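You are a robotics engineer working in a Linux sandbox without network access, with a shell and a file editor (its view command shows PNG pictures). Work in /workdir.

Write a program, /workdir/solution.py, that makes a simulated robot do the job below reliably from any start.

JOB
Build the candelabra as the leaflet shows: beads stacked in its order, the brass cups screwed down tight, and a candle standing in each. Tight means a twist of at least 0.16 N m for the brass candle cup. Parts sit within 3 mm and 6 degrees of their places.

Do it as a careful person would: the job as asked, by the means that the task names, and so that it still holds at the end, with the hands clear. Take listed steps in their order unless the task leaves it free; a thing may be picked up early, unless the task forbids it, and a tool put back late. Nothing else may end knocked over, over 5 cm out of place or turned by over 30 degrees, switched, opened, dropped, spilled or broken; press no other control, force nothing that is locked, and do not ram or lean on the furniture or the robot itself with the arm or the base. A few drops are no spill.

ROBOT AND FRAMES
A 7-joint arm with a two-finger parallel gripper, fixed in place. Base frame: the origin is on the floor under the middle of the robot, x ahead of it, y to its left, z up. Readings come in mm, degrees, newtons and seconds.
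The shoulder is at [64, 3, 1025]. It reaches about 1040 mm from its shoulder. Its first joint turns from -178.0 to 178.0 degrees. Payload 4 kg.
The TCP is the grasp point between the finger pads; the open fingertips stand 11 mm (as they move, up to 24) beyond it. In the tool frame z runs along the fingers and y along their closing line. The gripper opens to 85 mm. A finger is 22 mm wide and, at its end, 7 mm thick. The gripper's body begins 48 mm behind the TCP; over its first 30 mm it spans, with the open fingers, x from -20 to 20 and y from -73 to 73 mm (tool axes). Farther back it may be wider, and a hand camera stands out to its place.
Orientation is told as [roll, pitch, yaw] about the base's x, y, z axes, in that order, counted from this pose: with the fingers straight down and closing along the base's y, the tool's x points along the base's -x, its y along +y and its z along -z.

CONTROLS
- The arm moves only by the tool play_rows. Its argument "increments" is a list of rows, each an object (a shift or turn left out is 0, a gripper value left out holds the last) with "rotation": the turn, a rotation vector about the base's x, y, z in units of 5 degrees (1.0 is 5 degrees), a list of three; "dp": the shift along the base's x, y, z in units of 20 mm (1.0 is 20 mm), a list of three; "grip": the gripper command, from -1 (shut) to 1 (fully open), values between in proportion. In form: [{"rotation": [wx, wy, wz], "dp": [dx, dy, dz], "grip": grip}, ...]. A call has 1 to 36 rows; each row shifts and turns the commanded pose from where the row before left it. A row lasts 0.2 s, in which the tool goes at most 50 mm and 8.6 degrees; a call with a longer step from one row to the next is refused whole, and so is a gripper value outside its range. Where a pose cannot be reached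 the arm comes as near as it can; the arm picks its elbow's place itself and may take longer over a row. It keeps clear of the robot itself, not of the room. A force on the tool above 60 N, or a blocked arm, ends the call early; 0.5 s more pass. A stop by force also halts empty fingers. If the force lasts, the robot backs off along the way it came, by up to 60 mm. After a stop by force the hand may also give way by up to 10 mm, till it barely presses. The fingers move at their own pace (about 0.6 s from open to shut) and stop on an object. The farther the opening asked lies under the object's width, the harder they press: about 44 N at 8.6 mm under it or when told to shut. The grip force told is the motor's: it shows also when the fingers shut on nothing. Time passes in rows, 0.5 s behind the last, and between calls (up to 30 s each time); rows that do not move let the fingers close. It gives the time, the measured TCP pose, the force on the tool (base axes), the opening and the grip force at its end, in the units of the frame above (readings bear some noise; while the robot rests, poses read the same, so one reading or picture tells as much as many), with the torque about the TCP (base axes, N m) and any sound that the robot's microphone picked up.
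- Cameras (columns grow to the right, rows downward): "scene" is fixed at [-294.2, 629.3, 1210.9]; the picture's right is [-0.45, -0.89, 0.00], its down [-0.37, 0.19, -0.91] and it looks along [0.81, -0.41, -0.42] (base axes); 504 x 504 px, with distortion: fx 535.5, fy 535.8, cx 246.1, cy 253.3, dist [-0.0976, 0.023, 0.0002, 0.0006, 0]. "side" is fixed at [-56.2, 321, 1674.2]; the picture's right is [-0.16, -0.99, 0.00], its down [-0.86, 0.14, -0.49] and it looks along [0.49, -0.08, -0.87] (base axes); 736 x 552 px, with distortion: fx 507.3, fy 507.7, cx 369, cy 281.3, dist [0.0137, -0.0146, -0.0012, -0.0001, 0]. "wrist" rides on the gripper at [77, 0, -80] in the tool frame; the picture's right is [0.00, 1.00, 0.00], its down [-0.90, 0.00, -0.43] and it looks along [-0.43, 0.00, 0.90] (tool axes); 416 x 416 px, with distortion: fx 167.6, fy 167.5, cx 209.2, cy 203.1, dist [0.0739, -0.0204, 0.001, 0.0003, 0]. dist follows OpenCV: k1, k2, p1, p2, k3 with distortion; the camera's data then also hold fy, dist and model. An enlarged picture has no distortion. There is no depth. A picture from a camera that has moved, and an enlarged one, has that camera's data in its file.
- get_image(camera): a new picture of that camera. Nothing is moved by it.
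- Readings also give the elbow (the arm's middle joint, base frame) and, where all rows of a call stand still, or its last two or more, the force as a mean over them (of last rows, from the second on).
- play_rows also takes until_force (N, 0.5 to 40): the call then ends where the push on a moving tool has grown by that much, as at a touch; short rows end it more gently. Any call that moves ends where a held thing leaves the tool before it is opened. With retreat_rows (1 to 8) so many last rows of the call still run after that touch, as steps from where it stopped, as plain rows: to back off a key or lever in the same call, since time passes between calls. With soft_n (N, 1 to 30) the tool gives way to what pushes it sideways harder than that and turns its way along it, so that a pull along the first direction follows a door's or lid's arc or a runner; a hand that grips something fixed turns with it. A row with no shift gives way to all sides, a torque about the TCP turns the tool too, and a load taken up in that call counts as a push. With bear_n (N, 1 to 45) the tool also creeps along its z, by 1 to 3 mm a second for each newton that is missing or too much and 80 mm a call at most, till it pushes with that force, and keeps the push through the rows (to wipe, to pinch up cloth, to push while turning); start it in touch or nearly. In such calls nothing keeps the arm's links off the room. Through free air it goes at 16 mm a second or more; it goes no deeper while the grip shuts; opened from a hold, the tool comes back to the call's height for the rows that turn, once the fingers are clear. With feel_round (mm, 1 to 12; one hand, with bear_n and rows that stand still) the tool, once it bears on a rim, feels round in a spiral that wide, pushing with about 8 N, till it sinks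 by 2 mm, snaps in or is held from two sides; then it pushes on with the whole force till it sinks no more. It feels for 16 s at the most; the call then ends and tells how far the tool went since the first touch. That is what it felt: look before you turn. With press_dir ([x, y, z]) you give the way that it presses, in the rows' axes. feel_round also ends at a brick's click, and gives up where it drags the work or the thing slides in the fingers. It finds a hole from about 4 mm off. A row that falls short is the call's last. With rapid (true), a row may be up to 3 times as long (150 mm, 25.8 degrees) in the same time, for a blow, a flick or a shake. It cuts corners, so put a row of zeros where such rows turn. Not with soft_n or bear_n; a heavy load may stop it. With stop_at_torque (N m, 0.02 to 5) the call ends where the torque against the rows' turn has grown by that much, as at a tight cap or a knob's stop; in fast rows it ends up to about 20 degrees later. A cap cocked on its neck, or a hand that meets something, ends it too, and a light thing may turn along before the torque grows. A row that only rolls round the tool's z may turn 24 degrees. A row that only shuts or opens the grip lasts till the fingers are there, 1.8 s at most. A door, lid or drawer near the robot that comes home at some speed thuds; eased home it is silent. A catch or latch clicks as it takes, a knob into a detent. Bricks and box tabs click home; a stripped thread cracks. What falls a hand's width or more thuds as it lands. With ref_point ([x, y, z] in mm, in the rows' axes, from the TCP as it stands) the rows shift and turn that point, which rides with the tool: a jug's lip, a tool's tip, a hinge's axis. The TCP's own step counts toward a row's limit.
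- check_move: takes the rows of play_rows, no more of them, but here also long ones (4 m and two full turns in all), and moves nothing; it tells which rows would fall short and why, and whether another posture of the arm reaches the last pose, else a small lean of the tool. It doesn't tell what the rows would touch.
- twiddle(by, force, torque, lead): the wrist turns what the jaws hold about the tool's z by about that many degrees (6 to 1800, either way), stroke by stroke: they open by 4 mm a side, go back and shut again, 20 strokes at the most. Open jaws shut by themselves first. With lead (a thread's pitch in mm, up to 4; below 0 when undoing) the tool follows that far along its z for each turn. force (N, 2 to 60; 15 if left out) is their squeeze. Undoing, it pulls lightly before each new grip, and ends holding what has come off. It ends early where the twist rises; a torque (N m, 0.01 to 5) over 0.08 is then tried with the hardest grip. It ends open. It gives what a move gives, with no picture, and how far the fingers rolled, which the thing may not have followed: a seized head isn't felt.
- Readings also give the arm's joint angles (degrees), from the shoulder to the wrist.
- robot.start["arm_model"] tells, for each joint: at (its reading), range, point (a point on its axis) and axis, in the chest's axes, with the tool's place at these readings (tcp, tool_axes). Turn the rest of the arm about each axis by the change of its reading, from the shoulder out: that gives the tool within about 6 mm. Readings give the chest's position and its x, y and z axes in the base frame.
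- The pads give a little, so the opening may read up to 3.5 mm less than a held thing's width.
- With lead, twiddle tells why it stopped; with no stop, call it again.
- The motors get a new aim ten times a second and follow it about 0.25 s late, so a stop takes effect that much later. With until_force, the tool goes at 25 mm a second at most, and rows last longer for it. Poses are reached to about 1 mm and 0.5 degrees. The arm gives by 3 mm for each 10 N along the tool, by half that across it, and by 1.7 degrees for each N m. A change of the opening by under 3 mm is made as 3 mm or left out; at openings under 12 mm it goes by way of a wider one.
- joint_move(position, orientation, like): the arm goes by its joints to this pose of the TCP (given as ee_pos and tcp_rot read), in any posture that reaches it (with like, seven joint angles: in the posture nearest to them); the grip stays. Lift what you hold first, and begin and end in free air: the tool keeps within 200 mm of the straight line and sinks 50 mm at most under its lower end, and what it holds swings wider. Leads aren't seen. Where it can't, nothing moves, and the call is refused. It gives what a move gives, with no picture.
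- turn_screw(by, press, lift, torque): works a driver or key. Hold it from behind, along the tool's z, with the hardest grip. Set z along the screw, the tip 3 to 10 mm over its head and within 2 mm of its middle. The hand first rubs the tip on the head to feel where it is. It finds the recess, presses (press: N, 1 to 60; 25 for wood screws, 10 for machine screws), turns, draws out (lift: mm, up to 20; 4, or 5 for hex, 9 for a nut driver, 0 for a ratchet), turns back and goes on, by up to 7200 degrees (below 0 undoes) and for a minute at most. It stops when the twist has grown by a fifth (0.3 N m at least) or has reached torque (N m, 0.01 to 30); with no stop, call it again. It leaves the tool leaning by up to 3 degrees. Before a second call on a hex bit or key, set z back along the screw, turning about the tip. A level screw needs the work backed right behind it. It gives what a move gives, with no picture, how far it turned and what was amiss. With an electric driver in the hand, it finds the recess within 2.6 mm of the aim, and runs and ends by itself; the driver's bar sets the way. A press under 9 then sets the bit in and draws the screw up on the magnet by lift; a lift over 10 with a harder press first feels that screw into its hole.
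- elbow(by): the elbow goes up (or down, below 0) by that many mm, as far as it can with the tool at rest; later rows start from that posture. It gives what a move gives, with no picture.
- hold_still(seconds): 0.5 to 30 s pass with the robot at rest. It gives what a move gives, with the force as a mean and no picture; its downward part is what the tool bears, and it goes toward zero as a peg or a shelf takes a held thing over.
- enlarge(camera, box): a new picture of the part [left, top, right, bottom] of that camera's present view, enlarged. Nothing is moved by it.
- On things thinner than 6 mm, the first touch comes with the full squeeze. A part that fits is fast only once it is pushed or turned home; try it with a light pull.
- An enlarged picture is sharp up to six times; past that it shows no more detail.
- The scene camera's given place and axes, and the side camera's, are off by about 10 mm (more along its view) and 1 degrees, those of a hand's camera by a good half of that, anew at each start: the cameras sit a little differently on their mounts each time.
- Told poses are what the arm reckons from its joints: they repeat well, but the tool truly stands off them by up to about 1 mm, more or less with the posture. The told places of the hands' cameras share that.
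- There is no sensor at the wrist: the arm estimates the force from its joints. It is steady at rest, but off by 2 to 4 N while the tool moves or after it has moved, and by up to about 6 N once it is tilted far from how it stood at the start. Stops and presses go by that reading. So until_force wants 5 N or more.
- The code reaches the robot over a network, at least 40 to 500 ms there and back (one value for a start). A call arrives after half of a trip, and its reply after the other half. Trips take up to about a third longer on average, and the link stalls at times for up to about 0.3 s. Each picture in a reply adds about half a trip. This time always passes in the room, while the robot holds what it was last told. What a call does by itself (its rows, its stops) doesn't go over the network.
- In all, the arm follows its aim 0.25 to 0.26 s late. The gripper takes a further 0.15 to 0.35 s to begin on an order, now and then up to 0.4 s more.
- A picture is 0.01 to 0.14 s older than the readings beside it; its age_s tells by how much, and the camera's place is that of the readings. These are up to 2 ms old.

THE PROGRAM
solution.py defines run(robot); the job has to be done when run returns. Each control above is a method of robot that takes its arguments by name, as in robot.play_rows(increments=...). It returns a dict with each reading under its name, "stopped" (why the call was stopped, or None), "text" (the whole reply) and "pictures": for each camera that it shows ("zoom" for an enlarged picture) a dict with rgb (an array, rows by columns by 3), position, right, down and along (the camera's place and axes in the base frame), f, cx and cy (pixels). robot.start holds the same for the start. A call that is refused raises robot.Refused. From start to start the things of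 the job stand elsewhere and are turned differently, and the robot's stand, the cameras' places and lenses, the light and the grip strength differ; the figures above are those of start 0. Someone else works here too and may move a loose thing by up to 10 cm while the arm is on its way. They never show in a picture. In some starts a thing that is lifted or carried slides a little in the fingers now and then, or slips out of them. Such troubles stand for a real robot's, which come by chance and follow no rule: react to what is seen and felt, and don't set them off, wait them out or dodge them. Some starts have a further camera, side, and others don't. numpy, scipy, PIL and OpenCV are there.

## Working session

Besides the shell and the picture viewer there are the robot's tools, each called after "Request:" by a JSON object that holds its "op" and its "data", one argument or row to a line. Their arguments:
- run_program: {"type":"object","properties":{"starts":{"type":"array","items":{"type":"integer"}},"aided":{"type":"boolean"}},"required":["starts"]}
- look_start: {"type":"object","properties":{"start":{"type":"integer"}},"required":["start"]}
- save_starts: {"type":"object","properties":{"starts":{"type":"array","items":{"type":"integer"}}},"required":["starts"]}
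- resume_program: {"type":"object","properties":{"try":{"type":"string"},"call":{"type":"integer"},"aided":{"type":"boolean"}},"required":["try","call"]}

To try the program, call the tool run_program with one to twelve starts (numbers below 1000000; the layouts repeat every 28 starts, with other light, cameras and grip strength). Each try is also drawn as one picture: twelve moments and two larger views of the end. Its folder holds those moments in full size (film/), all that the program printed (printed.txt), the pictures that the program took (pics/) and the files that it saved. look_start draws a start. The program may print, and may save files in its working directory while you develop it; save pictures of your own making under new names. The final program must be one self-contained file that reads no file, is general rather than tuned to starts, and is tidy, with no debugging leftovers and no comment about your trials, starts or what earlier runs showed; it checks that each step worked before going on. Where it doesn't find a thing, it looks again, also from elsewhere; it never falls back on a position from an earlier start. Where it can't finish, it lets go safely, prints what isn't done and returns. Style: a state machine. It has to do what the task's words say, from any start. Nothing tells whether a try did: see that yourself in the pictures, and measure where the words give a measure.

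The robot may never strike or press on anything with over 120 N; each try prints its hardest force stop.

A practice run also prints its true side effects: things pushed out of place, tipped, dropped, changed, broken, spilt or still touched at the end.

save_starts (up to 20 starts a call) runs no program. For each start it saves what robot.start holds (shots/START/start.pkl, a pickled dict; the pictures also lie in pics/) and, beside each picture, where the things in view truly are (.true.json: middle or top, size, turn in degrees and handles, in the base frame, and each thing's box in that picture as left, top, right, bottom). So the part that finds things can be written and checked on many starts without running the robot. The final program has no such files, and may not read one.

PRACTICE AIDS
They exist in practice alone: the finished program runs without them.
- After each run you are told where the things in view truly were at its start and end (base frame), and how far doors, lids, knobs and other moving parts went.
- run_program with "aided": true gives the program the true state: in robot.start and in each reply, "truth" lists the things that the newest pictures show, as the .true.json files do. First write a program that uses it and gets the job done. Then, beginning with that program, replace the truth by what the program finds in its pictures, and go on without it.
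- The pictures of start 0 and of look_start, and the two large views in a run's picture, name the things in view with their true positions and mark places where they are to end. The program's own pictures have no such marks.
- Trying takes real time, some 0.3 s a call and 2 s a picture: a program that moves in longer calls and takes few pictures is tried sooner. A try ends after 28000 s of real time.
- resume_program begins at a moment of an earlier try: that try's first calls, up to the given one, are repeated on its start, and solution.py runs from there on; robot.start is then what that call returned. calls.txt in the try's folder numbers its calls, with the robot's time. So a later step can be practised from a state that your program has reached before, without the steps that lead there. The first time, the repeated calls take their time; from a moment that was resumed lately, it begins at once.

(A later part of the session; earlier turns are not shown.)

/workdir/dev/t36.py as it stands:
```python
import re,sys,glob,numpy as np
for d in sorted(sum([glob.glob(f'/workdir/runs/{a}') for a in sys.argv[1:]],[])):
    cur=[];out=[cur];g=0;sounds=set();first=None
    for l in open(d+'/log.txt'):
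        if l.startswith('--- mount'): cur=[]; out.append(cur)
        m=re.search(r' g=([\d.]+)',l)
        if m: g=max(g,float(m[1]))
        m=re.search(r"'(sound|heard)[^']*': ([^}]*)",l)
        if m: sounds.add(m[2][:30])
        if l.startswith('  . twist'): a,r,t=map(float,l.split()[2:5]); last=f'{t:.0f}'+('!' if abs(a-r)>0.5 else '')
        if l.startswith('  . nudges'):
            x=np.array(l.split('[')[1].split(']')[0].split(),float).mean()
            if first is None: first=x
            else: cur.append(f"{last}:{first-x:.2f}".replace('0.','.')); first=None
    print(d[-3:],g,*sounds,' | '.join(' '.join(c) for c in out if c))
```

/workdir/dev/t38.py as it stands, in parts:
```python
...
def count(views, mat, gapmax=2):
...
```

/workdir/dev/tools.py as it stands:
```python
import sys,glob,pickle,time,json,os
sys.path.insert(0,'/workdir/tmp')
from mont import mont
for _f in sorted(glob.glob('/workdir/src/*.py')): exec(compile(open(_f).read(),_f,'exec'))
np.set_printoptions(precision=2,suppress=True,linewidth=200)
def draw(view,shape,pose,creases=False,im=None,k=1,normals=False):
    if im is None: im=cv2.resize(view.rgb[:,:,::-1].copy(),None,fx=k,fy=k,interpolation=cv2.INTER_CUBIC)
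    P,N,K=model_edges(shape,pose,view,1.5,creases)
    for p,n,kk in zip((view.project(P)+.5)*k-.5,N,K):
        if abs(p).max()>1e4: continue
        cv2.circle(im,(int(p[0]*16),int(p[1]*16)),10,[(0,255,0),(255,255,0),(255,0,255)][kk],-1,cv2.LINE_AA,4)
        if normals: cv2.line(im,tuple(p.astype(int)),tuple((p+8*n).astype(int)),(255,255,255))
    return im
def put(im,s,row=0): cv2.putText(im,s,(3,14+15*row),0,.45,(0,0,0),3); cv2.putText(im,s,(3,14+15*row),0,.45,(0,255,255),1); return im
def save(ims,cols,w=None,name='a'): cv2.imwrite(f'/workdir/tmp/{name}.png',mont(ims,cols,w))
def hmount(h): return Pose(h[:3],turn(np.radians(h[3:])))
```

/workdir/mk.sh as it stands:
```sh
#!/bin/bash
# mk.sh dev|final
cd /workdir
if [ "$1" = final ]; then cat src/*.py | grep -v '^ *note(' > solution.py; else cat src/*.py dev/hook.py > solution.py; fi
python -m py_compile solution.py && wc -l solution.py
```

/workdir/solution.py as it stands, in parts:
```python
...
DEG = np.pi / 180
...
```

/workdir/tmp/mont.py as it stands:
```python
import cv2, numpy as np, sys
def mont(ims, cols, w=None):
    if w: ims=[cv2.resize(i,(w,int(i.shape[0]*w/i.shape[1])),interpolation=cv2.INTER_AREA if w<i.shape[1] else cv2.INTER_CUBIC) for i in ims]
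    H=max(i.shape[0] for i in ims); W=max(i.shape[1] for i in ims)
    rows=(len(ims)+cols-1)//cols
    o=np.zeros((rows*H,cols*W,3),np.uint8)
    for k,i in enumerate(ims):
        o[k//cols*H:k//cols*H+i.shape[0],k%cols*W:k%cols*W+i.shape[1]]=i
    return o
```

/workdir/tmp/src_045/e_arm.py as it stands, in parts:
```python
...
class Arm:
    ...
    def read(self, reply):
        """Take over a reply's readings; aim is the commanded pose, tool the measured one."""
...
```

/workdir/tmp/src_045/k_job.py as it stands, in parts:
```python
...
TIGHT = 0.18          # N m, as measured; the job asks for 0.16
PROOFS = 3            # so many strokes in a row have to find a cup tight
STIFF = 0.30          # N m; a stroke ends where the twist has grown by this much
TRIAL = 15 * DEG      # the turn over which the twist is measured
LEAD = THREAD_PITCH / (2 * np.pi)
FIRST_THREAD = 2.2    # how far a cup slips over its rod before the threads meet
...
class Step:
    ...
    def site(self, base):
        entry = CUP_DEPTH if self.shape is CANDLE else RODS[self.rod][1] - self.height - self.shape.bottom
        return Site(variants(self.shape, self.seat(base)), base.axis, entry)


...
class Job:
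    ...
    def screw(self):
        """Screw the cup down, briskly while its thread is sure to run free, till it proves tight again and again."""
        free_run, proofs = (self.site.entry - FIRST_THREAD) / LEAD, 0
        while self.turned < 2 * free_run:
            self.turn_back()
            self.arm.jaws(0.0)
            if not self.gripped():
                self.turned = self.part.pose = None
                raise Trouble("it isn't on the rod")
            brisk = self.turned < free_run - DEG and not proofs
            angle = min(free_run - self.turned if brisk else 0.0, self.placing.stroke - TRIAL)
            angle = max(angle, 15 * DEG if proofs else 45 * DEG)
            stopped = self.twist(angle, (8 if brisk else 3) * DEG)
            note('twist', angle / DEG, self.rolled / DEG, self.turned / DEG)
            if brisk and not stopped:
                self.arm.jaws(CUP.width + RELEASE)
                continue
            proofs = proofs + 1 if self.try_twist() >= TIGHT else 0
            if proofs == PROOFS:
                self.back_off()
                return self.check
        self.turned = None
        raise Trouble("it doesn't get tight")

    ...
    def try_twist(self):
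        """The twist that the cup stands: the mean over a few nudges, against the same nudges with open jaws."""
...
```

Request:
{"op": "run_program", "data": {
  "starts": [263]
}}

```text
start 263: the program ran to its end; ended at 1516 s after 762 calls; force stops 0; side effects: none; picture: runs/046_start263/film.png
truly, at the start (base frame, mm): candelabra base middle [572.0, 347.0, 827.0], turned 149.0 degrees; teal cone bead middle [666.0, 65.0, 761.0], turned 48.0 degrees; yellow ball bead middle [678.0, 136.0, 763.0], turned -50.0 degrees; red disc bead middle [115.0, 467.0, 757.0], turned -123.0 degrees; purple hexagon bead middle [421.0, 309.0, 759.0], turned 38.0 degrees; pink ball bead middle [373.0, 512.0, 763.0], turned -56.0 degrees; green cube bead middle [797.0, 187.0, 762.0], turned -169.0 degrees; orange disc bead middle [242.0, 642.0, 757.0], turned 99.0 degrees; blue ball bead middle [472.0, 562.0, 763.0], turned 8.0 degrees; red cone bead middle [387.0, 159.0, 759.0], turned -169.0 degrees; yellow cube bead middle [111.0, 576.0, 758.0], turned 43.0 degrees; blue disc bead middle [653.0, -19.0, 757.0], turned 160.0 degrees; white hexagon bead middle [249.0, 286.0, 755.0], turned -140.0 degrees; candle middle [437.0, 240.0, 805.0], turned -45.0 degrees; candle middle [476.0, 202.0, 805.0], turned -45.0 degrees; candle middle [515.0, 163.0, 805.0], turned -45.0 degrees
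truly, at the end (base frame, mm): candelabra base middle [572.0, 347.0, 827.0], turned 149.0 degrees; teal cone bead middle [658.0, 296.0, 793.0], turned 64.0 degrees; yellow ball bead middle [658.0, 296.0, 819.0], turned -21.0 degrees; red disc bead middle [658.0, 296.0, 841.0], turned 132.0 degrees; purple hexagon bead middle [572.0, 347.0, 791.0], turned 29.0 degrees; pink ball bead middle [572.0, 347.0, 815.0], turned -87.0 degrees; green cube bead middle [572.0, 347.0, 842.0], turned -121.0 degrees; orange disc bead middle [572.0, 347.0, 863.0], turned 71.0 degrees; blue ball bead middle [572.0, 347.0, 885.0], turned -12.0 degrees; red cone bead middle [486.0, 398.0, 793.0], turned -173.0 degrees; yellow cube bead middle [487.0, 398.0, 818.0], turned -31.0 degrees; blue disc bead middle [487.0, 398.0, 839.0], turned -140.0 degrees; white hexagon bead middle [486.0, 399.0, 857.0], turned -152.0 degrees; candle middle [657.0, 296.0, 915.0], turned -30.0 degrees; candle middle [486.0, 398.0, 933.0], turned 1.0 degrees; candle middle [571.0, 347.0, 965.0], turned -36.0 degrees
done: teal cone on the short rod
done: purple hexagon on the tall rod
done: red cone on the medium rod
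done: yellow ball on the short rod
done: pink ball on the tall rod
done: yellow cube on the medium rod
done: red disc on the short rod
[204] pick, green cube on the tall rod: stopped in row 3: the held thing left the tool; the commanded pose is now the measured one
done: green cube on the tall rod
done: blue disc on the medium rod
done: orange disc on the tall rod
done: white hexagon on the medium rod
done: blue ball on the tall rod
done: cup on the short rod
done: cup on the medium rod
done: cup on the tall rod
done: candle on the short rod
done: candle on the medium rod
done: candle on the tall rod
The candelabra is built.
t 1515.7 calls 762 cpu 113
```

```bash
cd /workdir; cp tmp/final_045.py solution.py; python dev/t36.py 046_start263 '038_*' | cut -c1-330; grep -n "nudges\|twist\|caught\|entered" runs/046_start263/log.txt | tail -62 | head -40 | cut -c1-120
```

```text
112 26.6 1456!:.33 1486:.29 1503!:.23 | 1464!:.31 1481!:.29 1497!:.27 | 1456!:.28 1481!:.23 1498!:.19
113 38.7 1455!:.33 1471!:.58 1487!:.46 | 1019!:-.07 1074!:.01 1176!:.08 1427:.11 1473!:.28 1489!:.37 1510!:.41 | 274!:-.01 1314!:.18 1344:-.05 1449:.05 1471!:.33 1492!:.45 1509!:.39
115 23.6 1470:.24 1490!:.10 1510!:.21 1530!:.30 1551!:.15 1574!:.29 1596!:.33 1618!:.25 | 1470:.26 1491!:.31 1514!:.21 | 1470:.16 1506!:.12 1538!:.24 1554!:.13 1612!:.31 1628!:.15 1645!:.16 1705:.20 1721!:.30 1737!:.24
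118 29.6 'thud' 364!:.00 1427:-.01 1458!:.30 1474!:.27 1490!:.35 | 1057!:.02 1427:.12 1461!:.37 1491:.29 1508!:.20 | 1449!:.35 1467!:.33 1483!:.15 1499!:.26 1529:.29 1546!:.14 1562!:.27 1578!:.24 1594!:.27
122 38.8 1444!:.18 1464!:.53 1481!:.39 1497!:.38 | 1466!:.40 1482!:.43 1498!:.28 | 1470:.09 1496!:.19 1514!:.38 1531!:.34
126 25.5 1461!:.30 1477!:.22 1493!:.28 | 1299!:.01 1427:.07 1472!:.36 1501!:.28 1518!:.29 | 1456!:.19 1473!:.16 1489!:.20 1505!:.17 1521!:.11 1537!:.29 1553!:.21 1569!:.27
130 26.5 939!:-.02 1464:.19 1484!:.31 1507!:.21 | 1468!:.20 1498:.31 1514!:.20 | 1470:.19 1500:.16 1525!:.33 1544!:.19 1574:.19
131 32.8 1455:.32 1475!:.44 1493!:.37 | 359!:.08 1236!:-.04 1431:.04 1474!:.43 1490!:.25 1506!:.34 | 855:.01 1427:-.07 1464!:.27 1480!:.33 1496!:.37
132 26.7 434!:.27 464:-.04 1427:.09 1456!:.39 1472!:.25 1488!:.31 | 213!:.15 1427:.01 1469!:.32 1486!:.18 1515:.41 | 1424!:.07 1451!:.27 1473!:.23 1489!:.16 1505!:.25 1522!:.31 1538!:.21
133 26.5 1460!:.30 1476!:.18 1492!:.22 | 1467!:.13 1500!:.28 1516!:.18 1546:.26 | 1470:.30 1493!:.32 1519!:.25
134 0.2 
139 25.5 1466!:.10 1482!:.24 1512:.33 1528!:.10 1545!:.28 1575:.25 1592!:.40 | 1466!:.32 1495!:.22 1511!:.20 | 1455!:.26 1485:.30 1501!:.20
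263 25.9 1461!:.48 1478!:.29 1494!:.28 | 162!:-.08 955!:.20 985:-.02 1427:.07 1487:.11 1505!:.27 1521!:.39 1551:.22 | 1470:.29 1500:.36 1530:.26
685:  . twist 45.0 45.0 1425.0
690:  . twist 45.0 36.1 1461.1
697:  . nudges [0.28 0.32 0.35 0.35 0.33 0.12]
706:  . nudges [-0.22 -0.23 -0.21 -0.12 -0.18 -0.17]
710:  . twist 15.0 1.4 1477.51
717:  . nudges [ 0.14  0.06  0.01  0.04 -0.02 -0.07]
726:  . nudges [-0.27 -0.22 -0.24 -0.27 -0.25 -0.31]
730:  . twist 15.0 1.0 1493.51
737:  . nudges [ 0.17  0.13  0.12  0.01  0.02 -0.02]
746:  . nudges [-0.16 -0.16 -0.19 -0.24 -0.25 -0.23]
786:  . entered 2.15
789:  . caught 0.4
797:  . twist 210.0 42.4 162.4
804:  . nudges [ 0.02  0.02 -0.02 -0.04 -0.07 -0.1 ]
813:  . nudges [-0.04 -0.03  0.07  0.06  0.12  0.11]
817:  . twist 210.0 210.0 387.4
822:  . twist 210.0 210.0 597.4
827:  . twist 210.0 210.0 807.4
832:  . twist 210.0 147.7 955.09
839:  . nudges [ 0.13  0.08  0.06  0.07  0.03 -0.07]
848:  . nudges [-0.15 -0.12 -0.13 -0.15 -0.12 -0.24]
852:  . twist 15.0 15.0 985.09
859:  . nudges [-0.2  -0.17 -0.12 -0.18 -0.05 -0.09]
868:  . nudges [-0.1  -0.19 -0.12 -0.07 -0.08 -0.13]
872:  . twist 210.0 210.0 1210.09
877:  . twist 172.31 172.31 1382.4
882:  . twist 45.0 45.0 1427.4
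889:  . nudges [-0.09 -0.15 -0.04 -0.06 -0.13 -0.15]
898:  . nudges [-0.18 -0.18 -0.2  -0.18 -0.18 -0.15]
902:  . twist 45.0 45.0 1487.4
909:  . nudges [-0.03  0.05 -0.06 -0.11 -0.1  -0.2 ]
918:  . nudges [-0.21 -0.19 -0.18 -0.17 -0.18 -0.18]
922:  . twist 45.0 2.2 1504.6
929:  . nudges [0.29 0.18 0.21 0.19 0.08 0.03]
938:  . nudges [-0.19 -0.16 -0.03 -0.09 -0.08 -0.08]
942:  . twist 15.0 1.2 1520.79
949:  . nudges [0.36 0.3  0.27 0.17 0.05 0.06]
958:  . nudges [-0.24 -0.13 -0.16 -0.19 -0.16 -0.22]
962:  . twist 15.0 15.0 1550.79
969:  . nudges [-0.02 -0.06 -0.    0.13  0.15  0.04]
```

```bash
cd /workdir; python - <<'E'
L=[l.split() for l in open('/workdir/runs/045_start263/calls.txt')]
t=[float(l[1]) for l in L]
for a,n in ((305,276),(846,361)):
    print(' '.join('%.1f'%(t[i+1]-t[i]) for i in range(a,a+n))); print()
E
```

```text
1.5 1.1 2.0 6.8 2.3 1.0 1.5 3.8 1.5 7.0 1.4 6.3 1.6 6.3 1.4 6.3 1.5 6.2 1.6 6.5 1.5 6.2 1.5 6.2 1.5 6.2 2.0 6.4 1.5 7.0 2.2 6.3 1.6 2.1 1.4 2.1 1.4 3.6 1.8 1.1 1.0 1.1 1.0 1.1 2.2 1.4 1.0 1.1 1.0 1.1 1.0 1.1 2.2 1.7 1.9 1.0 1.1 1.0 1.1 1.0 1.1 1.2 1.3 1.0 1.0 1.1 1.0 1.3 1.1 1.4 1.5 2.3 1.0 1.1 1.0 1.1 1.0 1.2 1.4 1.3 1.0 1.1 1.0 1.1 1.0 1.1 1.6 1.5 5.0 1.1 1.0 1.1 1.0 1.0 1.1 1.4 1.4 1.1 1.0 1.1 1.0 1.1 1.0 2.5 1.4 1.2 1.1 1.0 1.1 1.0 1.1 1.0 1.5 1.2 1.2 1.0 1.1 1.0 1.0 1.1 1.4 1.5 2.6 1.1 1.1 1.1 1.0 1.1 1.0 1.5 1.3 1.1 1.2 1.0 1.1 1.0 1.1 1.6 1.5 2.7 1.0 1.1 1.1 1.0 1.1 1.0 1.5 1.4 1.0 1.1 1.0 1.1 1.0 1.0 1.7 1.7 2.6 1.1 1.0 1.1 1.0 1.1 1.0 1.7 1.2 1.1 1.1 1.0 1.0 1.1 1.0 1.9 1.6 2.8 1.0 1.1 1.0 1.1 1.0 1.1 1.4 1.3 1.0 1.1 1.0 1.1 1.0 1.0 1.9 1.6 2.3 1.2 1.1 1.0 1.1 1.1 1.0 1.5 1.2 1.0 1.1 1.0 1.1 1.0 1.0 1.9 1.4 1.2 1.0 1.1 1.0 1.1 1.0 1.1 1.2 1.2 1.1 1.1 1.0 1.1 1.0 1.1 1.2 1.5 1.1 1.1 1.0 1.1 1.0 1.2 1.0 1.5 1.2 1.1 1.0 1.1 1.0 1.0 1.1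 1.2 1.5 1.2 1.0 1.0 1.1 1.0 1.1 1.0 1.5 1.2 1.1 1.0 1.0 1.1 1.0 1.1 1.2 1.5 1.2 1.1 1.0 1.1 1.0 1.2 1.0 2.3 1.2 1.1 1.0 1.1 1.0 1.1 1.0 1.3 1.2 0.3

1.5 1.0 2.0 6.8 2.4 1.0 1.4 3.9 1.4 6.3 1.5 6.3 1.5 6.3 1.4 6.3 1.4 8.6 1.3 6.3 1.4 8.3 1.2 6.3 1.4 6.3 1.4 6.3 1.4 6.7 1.2 6.3 1.4 2.0 1.3 2.2 1.6 6.3 1.0 1.1 1.0 1.1 1.0 1.1 1.4 1.4 1.1 1.0 1.1 1.0 1.1 1.0 2.5 1.4 2.4 1.1 1.0 1.1 1.0 1.0 1.1 1.4 1.4 1.1 1.0 1.1 1.0 1.1 1.0 1.6 1.5 2.5 1.0 1.1 1.0 1.1 1.0 1.1 1.2 1.2 1.1 1.0 1.1 1.0 1.1 1.0 1.7 1.4 1.2 1.1 1.0 1.1 1.0 1.0 1.1 1.4 1.3 1.0 1.2 1.1 1.0 1.1 1.0 1.5 1.4 2.7 1.0 1.1 1.0 1.1 1.0 1.0 1.5 1.3 1.1 1.0 1.1 1.0 1.0 1.1 1.6 1.9 1.2 1.0 1.1 1.0 1.1 1.0 1.1 1.4 1.3 1.0 1.1 1.0 1.1 1.0 1.2 1.2 1.5 1.2 1.0 1.1 1.8 1.0 1.1 1.0 2.3 1.2 1.1 1.0 1.0 1.1 1.0 1.1 1.2 1.4 1.2 1.1 1.0 1.8 1.1 1.0 1.1 2.0 1.2 1.1 1.0 1.1 1.0 1.1 1.0 1.2 1.5 1.2 1.1 1.0 1.8 1.1 1.0 1.1 2.2 1.2 1.1 1.0 1.1 1.0 1.0 1.1 1.4 1.5 2.2 1.1 1.0 1.1 1.8 1.1 1.1 2.2 1.2 1.1 1.0 1.1 1.0 1.1 1.0 1.6 1.5 1.1 1.1 1.0 1.1 1.8 1.0 1.1 2.2 1.2 1.1 1.0 1.1 1.0 1.1 1.0 1.2 1.5 1.2 1.0 1.1 1.0 1.0 1.9 1.0 2.6 1.3 1.0 1.1 1.0 1.1 1.0 1.1 1.2 1.4 1.3 1.0 1.0 1.1 1.1 1.0 1.0 1.5 1.2 1.1 1.0 1.1 1.0 1.1 1.0 1.5 1.4 1.2 1.1 1.8 1.0 1.1 1.1 1.1 2.0 1.2 1.1 1.0 1.1 1.0 1.1 1.0 1.4 1.7 1.2 1.0 1.1 1.0 1.0 1.1 1.0 1.5 1.2 1.1 1.0 1.1 1.0 1.2 1.0 1.3 1.5 1.1 1.1 1.1 1.0 1.0 1.1 1.0 1.5 1.2 1.1 1.0 1.2 1.1 1.0 1.1 1.4 1.5 1.1 1.1 1.0 1.1 1.1 1.8 1.0 2.2 1.3 1.0 1.1 1.0 1.0 1.1 1.1 1.4 1.4 1.3 1.1 1.1 1.0 1.0 1.1 1.0 1.7 1.2 1.1 1.0 1.1 1.0 1.0 1.1 1.6 1.6 1.3 1.1 1.0 1.1 1.0 1.1 1.0 1.5 1.2 1.0 1.1 1.0 1.1 1.0 1.1 1.4 1.3 0.3
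```

```bash
cd /workdir/dev; ls ../runs/045_start263/film ../runs/046_start263/film | tr '\n' ' '; python - <<'E' 2>&1 | tail -20
from tools import *
ims=[]
for r,ks in (('045',(6,7,8,9)),('046',(7,8,9,10))):
    fs=sorted(glob.glob(f'/workdir/runs/{r}_start263/film/*.png'))
    for k in ks: ims.append(put(cv2.resize(cv2.imread(fs[k]),(350,350)),r+' '+os.path.basename(fs[k])))
save(ims,4)
E
grep -A3 -- "--- screw" ../runs/046_start263/log.txt | grep '^#' | cut -c1-220 | head
```

```text
../runs/045_start263/film: 00_0s.png 01_56s.png 02_133s.png 03_217s.png 04_349s.png 05_543s.png 06_756s.png 07_1031s.png 08_1273s.png 09_1564s.png 10_1825s.png 11_2134s.png  ../runs/046_start263/film: 00_0s.png 01_44s.png 02_111s.png 03_186s.png 04_261s.png 05_368s.png 06_510s.png 07_707s.png 08_918s.png 09_1128s.png 10_1327s.png 11_1516s.png #334 play_rows 15 t=690.3 p=[656.3, 296.9, 885.6] r=[0.3, 0.5, -60.6] F=[0.4, -0.6, -0.1] M=[0.19, -0.06, -0.19] w=40.5 g=0.1 q=[15, 62, -40, 42, 34, 84, 79]  
#335 play_rows 1 t=691.7 p=[657.2, 297.4, 885.5] r=[0.3, 0.6, -60.7] F=[2.6, 0.6, 0.2] M=[0.15, 0.01, -0.15] w=28.6 g=24.9 q=[15, 62, -40, 41, 34, 84, 79] {'mean force': [1.8, 0.15, -0.01]} 
#336 play_rows 27 t=699.5 p=[657.8, 294.2, 884.8] r=[-0.2, 0.6, 89.1] F=[2.2, -2.5, 0.4] M=[-0.02, 0.0, -0.17] w=28.6 g=25.3 q=[25, 58, -3, 42, 3, 80, -119]  {'stop_at_torque': 0.3}
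#438 play_rows 15 t=911.4 p=[486.2, 399.1, 904.2] r=[0.1, 0.2, -45.9] F=[-1.5, -0.4, 1.1] M=[0.13, -0.4, -0.19] w=40.5 g=0.1 q=[54, 45, 22, 68, -16, 70, 102]  
#439 play_rows 1 t=912.9 p=[485.3, 398.7, 903.5] r=[0.1, 0.2, -45.8] F=[-3.2, -1.5, 2.3] M=[-0.02, -0.31, -0.23] w=28.9 g=24.8 q=[54, 44, 22, 69, -16, 70, 102] {'mean force': [-2.41, -0.99, 1.82]} 
#440 play_rows 27 t=915.9 p=[486.4, 399.1, 903.2] r=[0.1, 0.1, -88.3] F=[-0.7, 0.1, 0.8] M=[0.08, 0.08, 0.04] w=28.9 g=24.6 q=[59, 46, 32, 69, -24, 72, 65] {'stopped': 'stopped in row 7: the torque grew by the amount ask
#617 play_rows 15 t=1227.3 p=[571.8, 346.3, 936.5] r=[0.4, -0.4, -60.6] F=[-0.8, -0.8, 0.3] M=[0.14, -0.2, -0.19] w=40.1 g=0.1 q=[41, 47, 16, 55, -11, 78, 92]  
#618 play_rows 1 t=1228.7 p=[572.1, 347.0, 935.9] r=[0.2, -0.1, -60.6] F=[0.9, -0.1, 0.6] M=[0.07, -0.18, -0.09] w=28.9 g=24.7 q=[41, 48, 16, 55, -12, 79, 92] {'mean force': [-0.05, -0.37, 0.41]} 
#619 play_rows 27 t=1235.0 p=[572.3, 346.6, 935.1] r=[0.1, 0.1, 88.8] F=[3.1, -0.3, 0.0] M=[0.22, -0.07, -0.07] w=28.9 g=25.1 q=[55, 55, 57, 55, -43, 88, -103]  {'stop_at_torque': 0.3}
```

View /workdir/tmp/a.png

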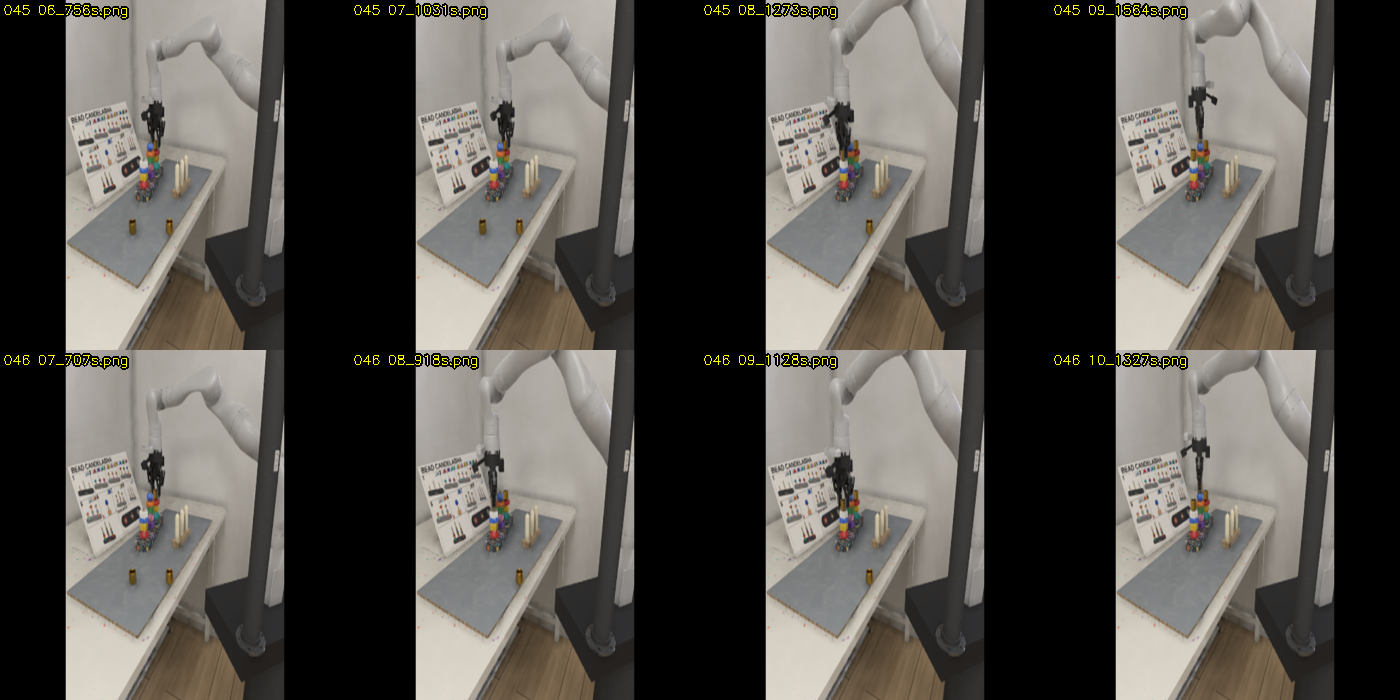

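```bash
cd /workdir; python - <<'E' 2>&1 | tail -40
import re,glob,numpy as np
rows=[]
for d in sorted(glob.glob('runs/03[2-8]_*')+glob.glob('runs/046*')):
    try: L=open(d+'/log.txt').read().split('\n')
    except: continue
    calls=[];first=None;gmax=0
    for l in L:
        m=re.match(r'#(\d+) play_rows (\d+) t=([\d.]+) p=(\[.*?\]) r=(\[.*?\]) F=(\[.*?\]) M=(\[.*?\]) w=([\d.]+) g=([\d.]+)',l)
        if m: calls.append((int(m[1]),float(m[3]),eval(m[4]),eval(m[6]),float(m[8]),float(m[9]),l))
        if l.startswith('  . twist'): turned=float(l.split()[4])
        if l.startswith('  . nudges'):
            x=np.array(l.split('[')[1].split(']')[0].split(),float)
            if first is None: first=x; c=calls[-7:]
            else:
                o=calls[-9:]
                if turned>1475 and len(x)==6:
                    dt=np.diff([k[1] for k in c]); F=np.mean([k[3] for k in c[1:]],0)-np.mean([k[3] for k in o[3:]],0)
                    rows.append((d[5:],c[0][0],np.mean([k[5] for k in c]),first.mean()-x.mean(),dt.max(),o[1][1]-o[0][1],np.hypot(*F[:2]),F[2],np.mean([k[4] for k in c]),first-x))
                first=None
A=np.array([r[2:9] for r in rows]); print(len(A))
names='grip twist slowest open Fxy Fz width'.split()
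ratio=A[:,1]/A[:,0]*25
print('twist per 25 N: mean %.3f sd %.3f'%(ratio.mean(),ratio.std()))
for k,n in enumerate(names): print(n,'mean %.2f sd %.2f'%(A[:,k].mean(),A[:,k].std()),'corr with ratio %.2f'%np.corrcoef(A[:,k],ratio)[0,1])
for n,m in (('slow nudge',A[:,2]>1.6),('slow open',A[:,3]>2.0),('Fxy>5',A[:,4]>5),('Fxy>8',A[:,4]>8),('|Fz|>5',abs(A[:,5])>5)): print(n,m.sum(),'%.3f'%ratio[m].mean())
print('by nudge',np.mean([r[9]/r[2]*25 for r in rows],0).round(3))
for lo,hi in((0,23),(23,25),(25,27),(27,30),(30,35),(35,50)):
    m=(A[:,0]>=lo)&(A[:,0]<hi); print(lo,hi,m.sum(),'%.3f +- %.3f'%(A[m,1].mean(),A[m,1].std()))
E
```

```text
<stdin>:25: RuntimeWarning: Mean of empty slice.
numpy/_core/_methods.py:144: RuntimeWarning: invalid value encountered in scalar divide
  ret = ret.dtype.type(ret / rcount)
150
twist per 25 N: mean 0.257 sd 0.066
grip mean 29.07 sd 6.81 corr with ratio 0.09
twist mean 0.30 sd 0.11 corr with ratio 0.73
slowest mean 1.02 sd 0.29 corr with ratio 0.15
open mean 1.49 sd 0.36 corr with ratio 0.16
Fxy mean 1.84 sd 1.12 corr with ratio 0.11
Fz mean 0.81 sd 2.08 corr with ratio 0.01
width mean 28.72 sd 0.09 corr with ratio -0.19
slow nudge 11 0.291
slow open 12 0.276
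Fxy>5 2 0.297
Fxy>8 0 nan
|Fz|>5 5 0.231
by nudge [0.302 0.285 0.259 0.249 0.224 0.224]
0 23 20 0.221 +- 0.071
23 25 40 0.265 +- 0.076
25 27 31 0.249 +- 0.061
27 30 18 0.289 +- 0.084
30 35 8 0.343 +- 0.063
35 50 33 0.437 +- 0.084
```

```bash
cd /workdir; python - <<'E'
p='src/k_job.py'; s=open(p).read()
def rep(a,b):
    global s
    assert s.count(a)==1,a
    s=s.replace(a,b)
rep('''PROOFS = 3            # so many strokes in a row have to find a cup tight
''','''PROOFS = 3            # so many strokes in a row have to find a cup tight,
LONG_PROOF = 8        # or so many on average
''')
rep('''free_run, proofs = (self.site.entry - FIRST_THREAD) / LEAD, 0
''','''free_run, twists = (self.site.entry - FIRST_THREAD) / LEAD, [0.0] * LONG_PROOF
''')
rep('''            brisk = self.turned < free_run - DEG and not proofs
''','''            firm = twists[-1] >= TIGHT
            brisk = self.turned < free_run - DEG and not firm
''')
rep('15 * DEG if proofs else 45 * DEG','15 * DEG if firm else 45 * DEG')
rep('''            proofs = proofs + 1 if self.try_twist() >= TIGHT else 0
            if proofs == PROOFS:
''','''            twists.append(self.try_twist())
            if min(twists[-PROOFS:]) >= TIGHT or np.mean(twists[-LONG_PROOF:]) >= TIGHT:
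''')
open(p,'w').write(s)
E
./mk.sh final; awk 'length>120' solution.py; grep -n "note(\|open(\|pickle\|truth\|proofs" solution.py; sed -n 1,30p solution.py; diff tmp/final_045.py solution.py; ls dev/extra.py 2>&1
```

```text
2235 solution.py
"""Build the bead candelabra: thread the beads, screw on the cups, stand the candles in them.

Everything is measured with the wrist camera, which the program calibrates on the patterned
base. Lengths are in mm and angles in radians unless a name says otherwise.
"""
import functools
import itertools
from dataclasses import dataclass

import cv2
import numpy as np
from scipy.optimize import least_squares
from scipy.spatial.transform import Rotation

# ----------------------------------------------------------------------------- geometry

X_AXIS, Y_AXIS, UP = np.eye(3)
DEG = np.pi / 180


def norm(v):
    return np.linalg.norm(v, axis=-1)


def unit(v):
    v = np.asarray(v, float)
    return v / np.maximum(norm(v), 1e-12)[..., None]


def wrap(angle, period=2 * np.pi):
1606c1606,1607
< PROOFS = 3            # so many strokes in a row have to find a cup tight
---
> PROOFS = 3            # so many strokes in a row have to find a cup tight,
> LONG_PROOF = 8        # or so many on average
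2043c2044
<         free_run, proofs = (self.site.entry - FIRST_THREAD) / LEAD, 0
---
>         free_run, twists = (self.site.entry - FIRST_THREAD) / LEAD, [0.0] * LONG_PROOF
2050c2051,2052
<             brisk = self.turned < free_run - DEG and not proofs
---
>             firm = twists[-1] >= TIGHT
>             brisk = self.turned < free_run - DEG and not firm
2052c2054
<             angle = max(angle, 15 * DEG if proofs else 45 * DEG)
---
>             angle = max(angle, 15 * DEG if firm else 45 * DEG)
2057,2058c2059,2060
<             proofs = proofs + 1 if self.try_twist() >= TIGHT else 0
<             if proofs == PROOFS:
---
>             twists.append(self.try_twist())
>             if min(twists[-PROOFS:]) >= TIGHT or np.mean(twists[-LONG_PROOF:]) >= TIGHT:
ls: cannot access 'dev/extra.py': No such file or directory
```

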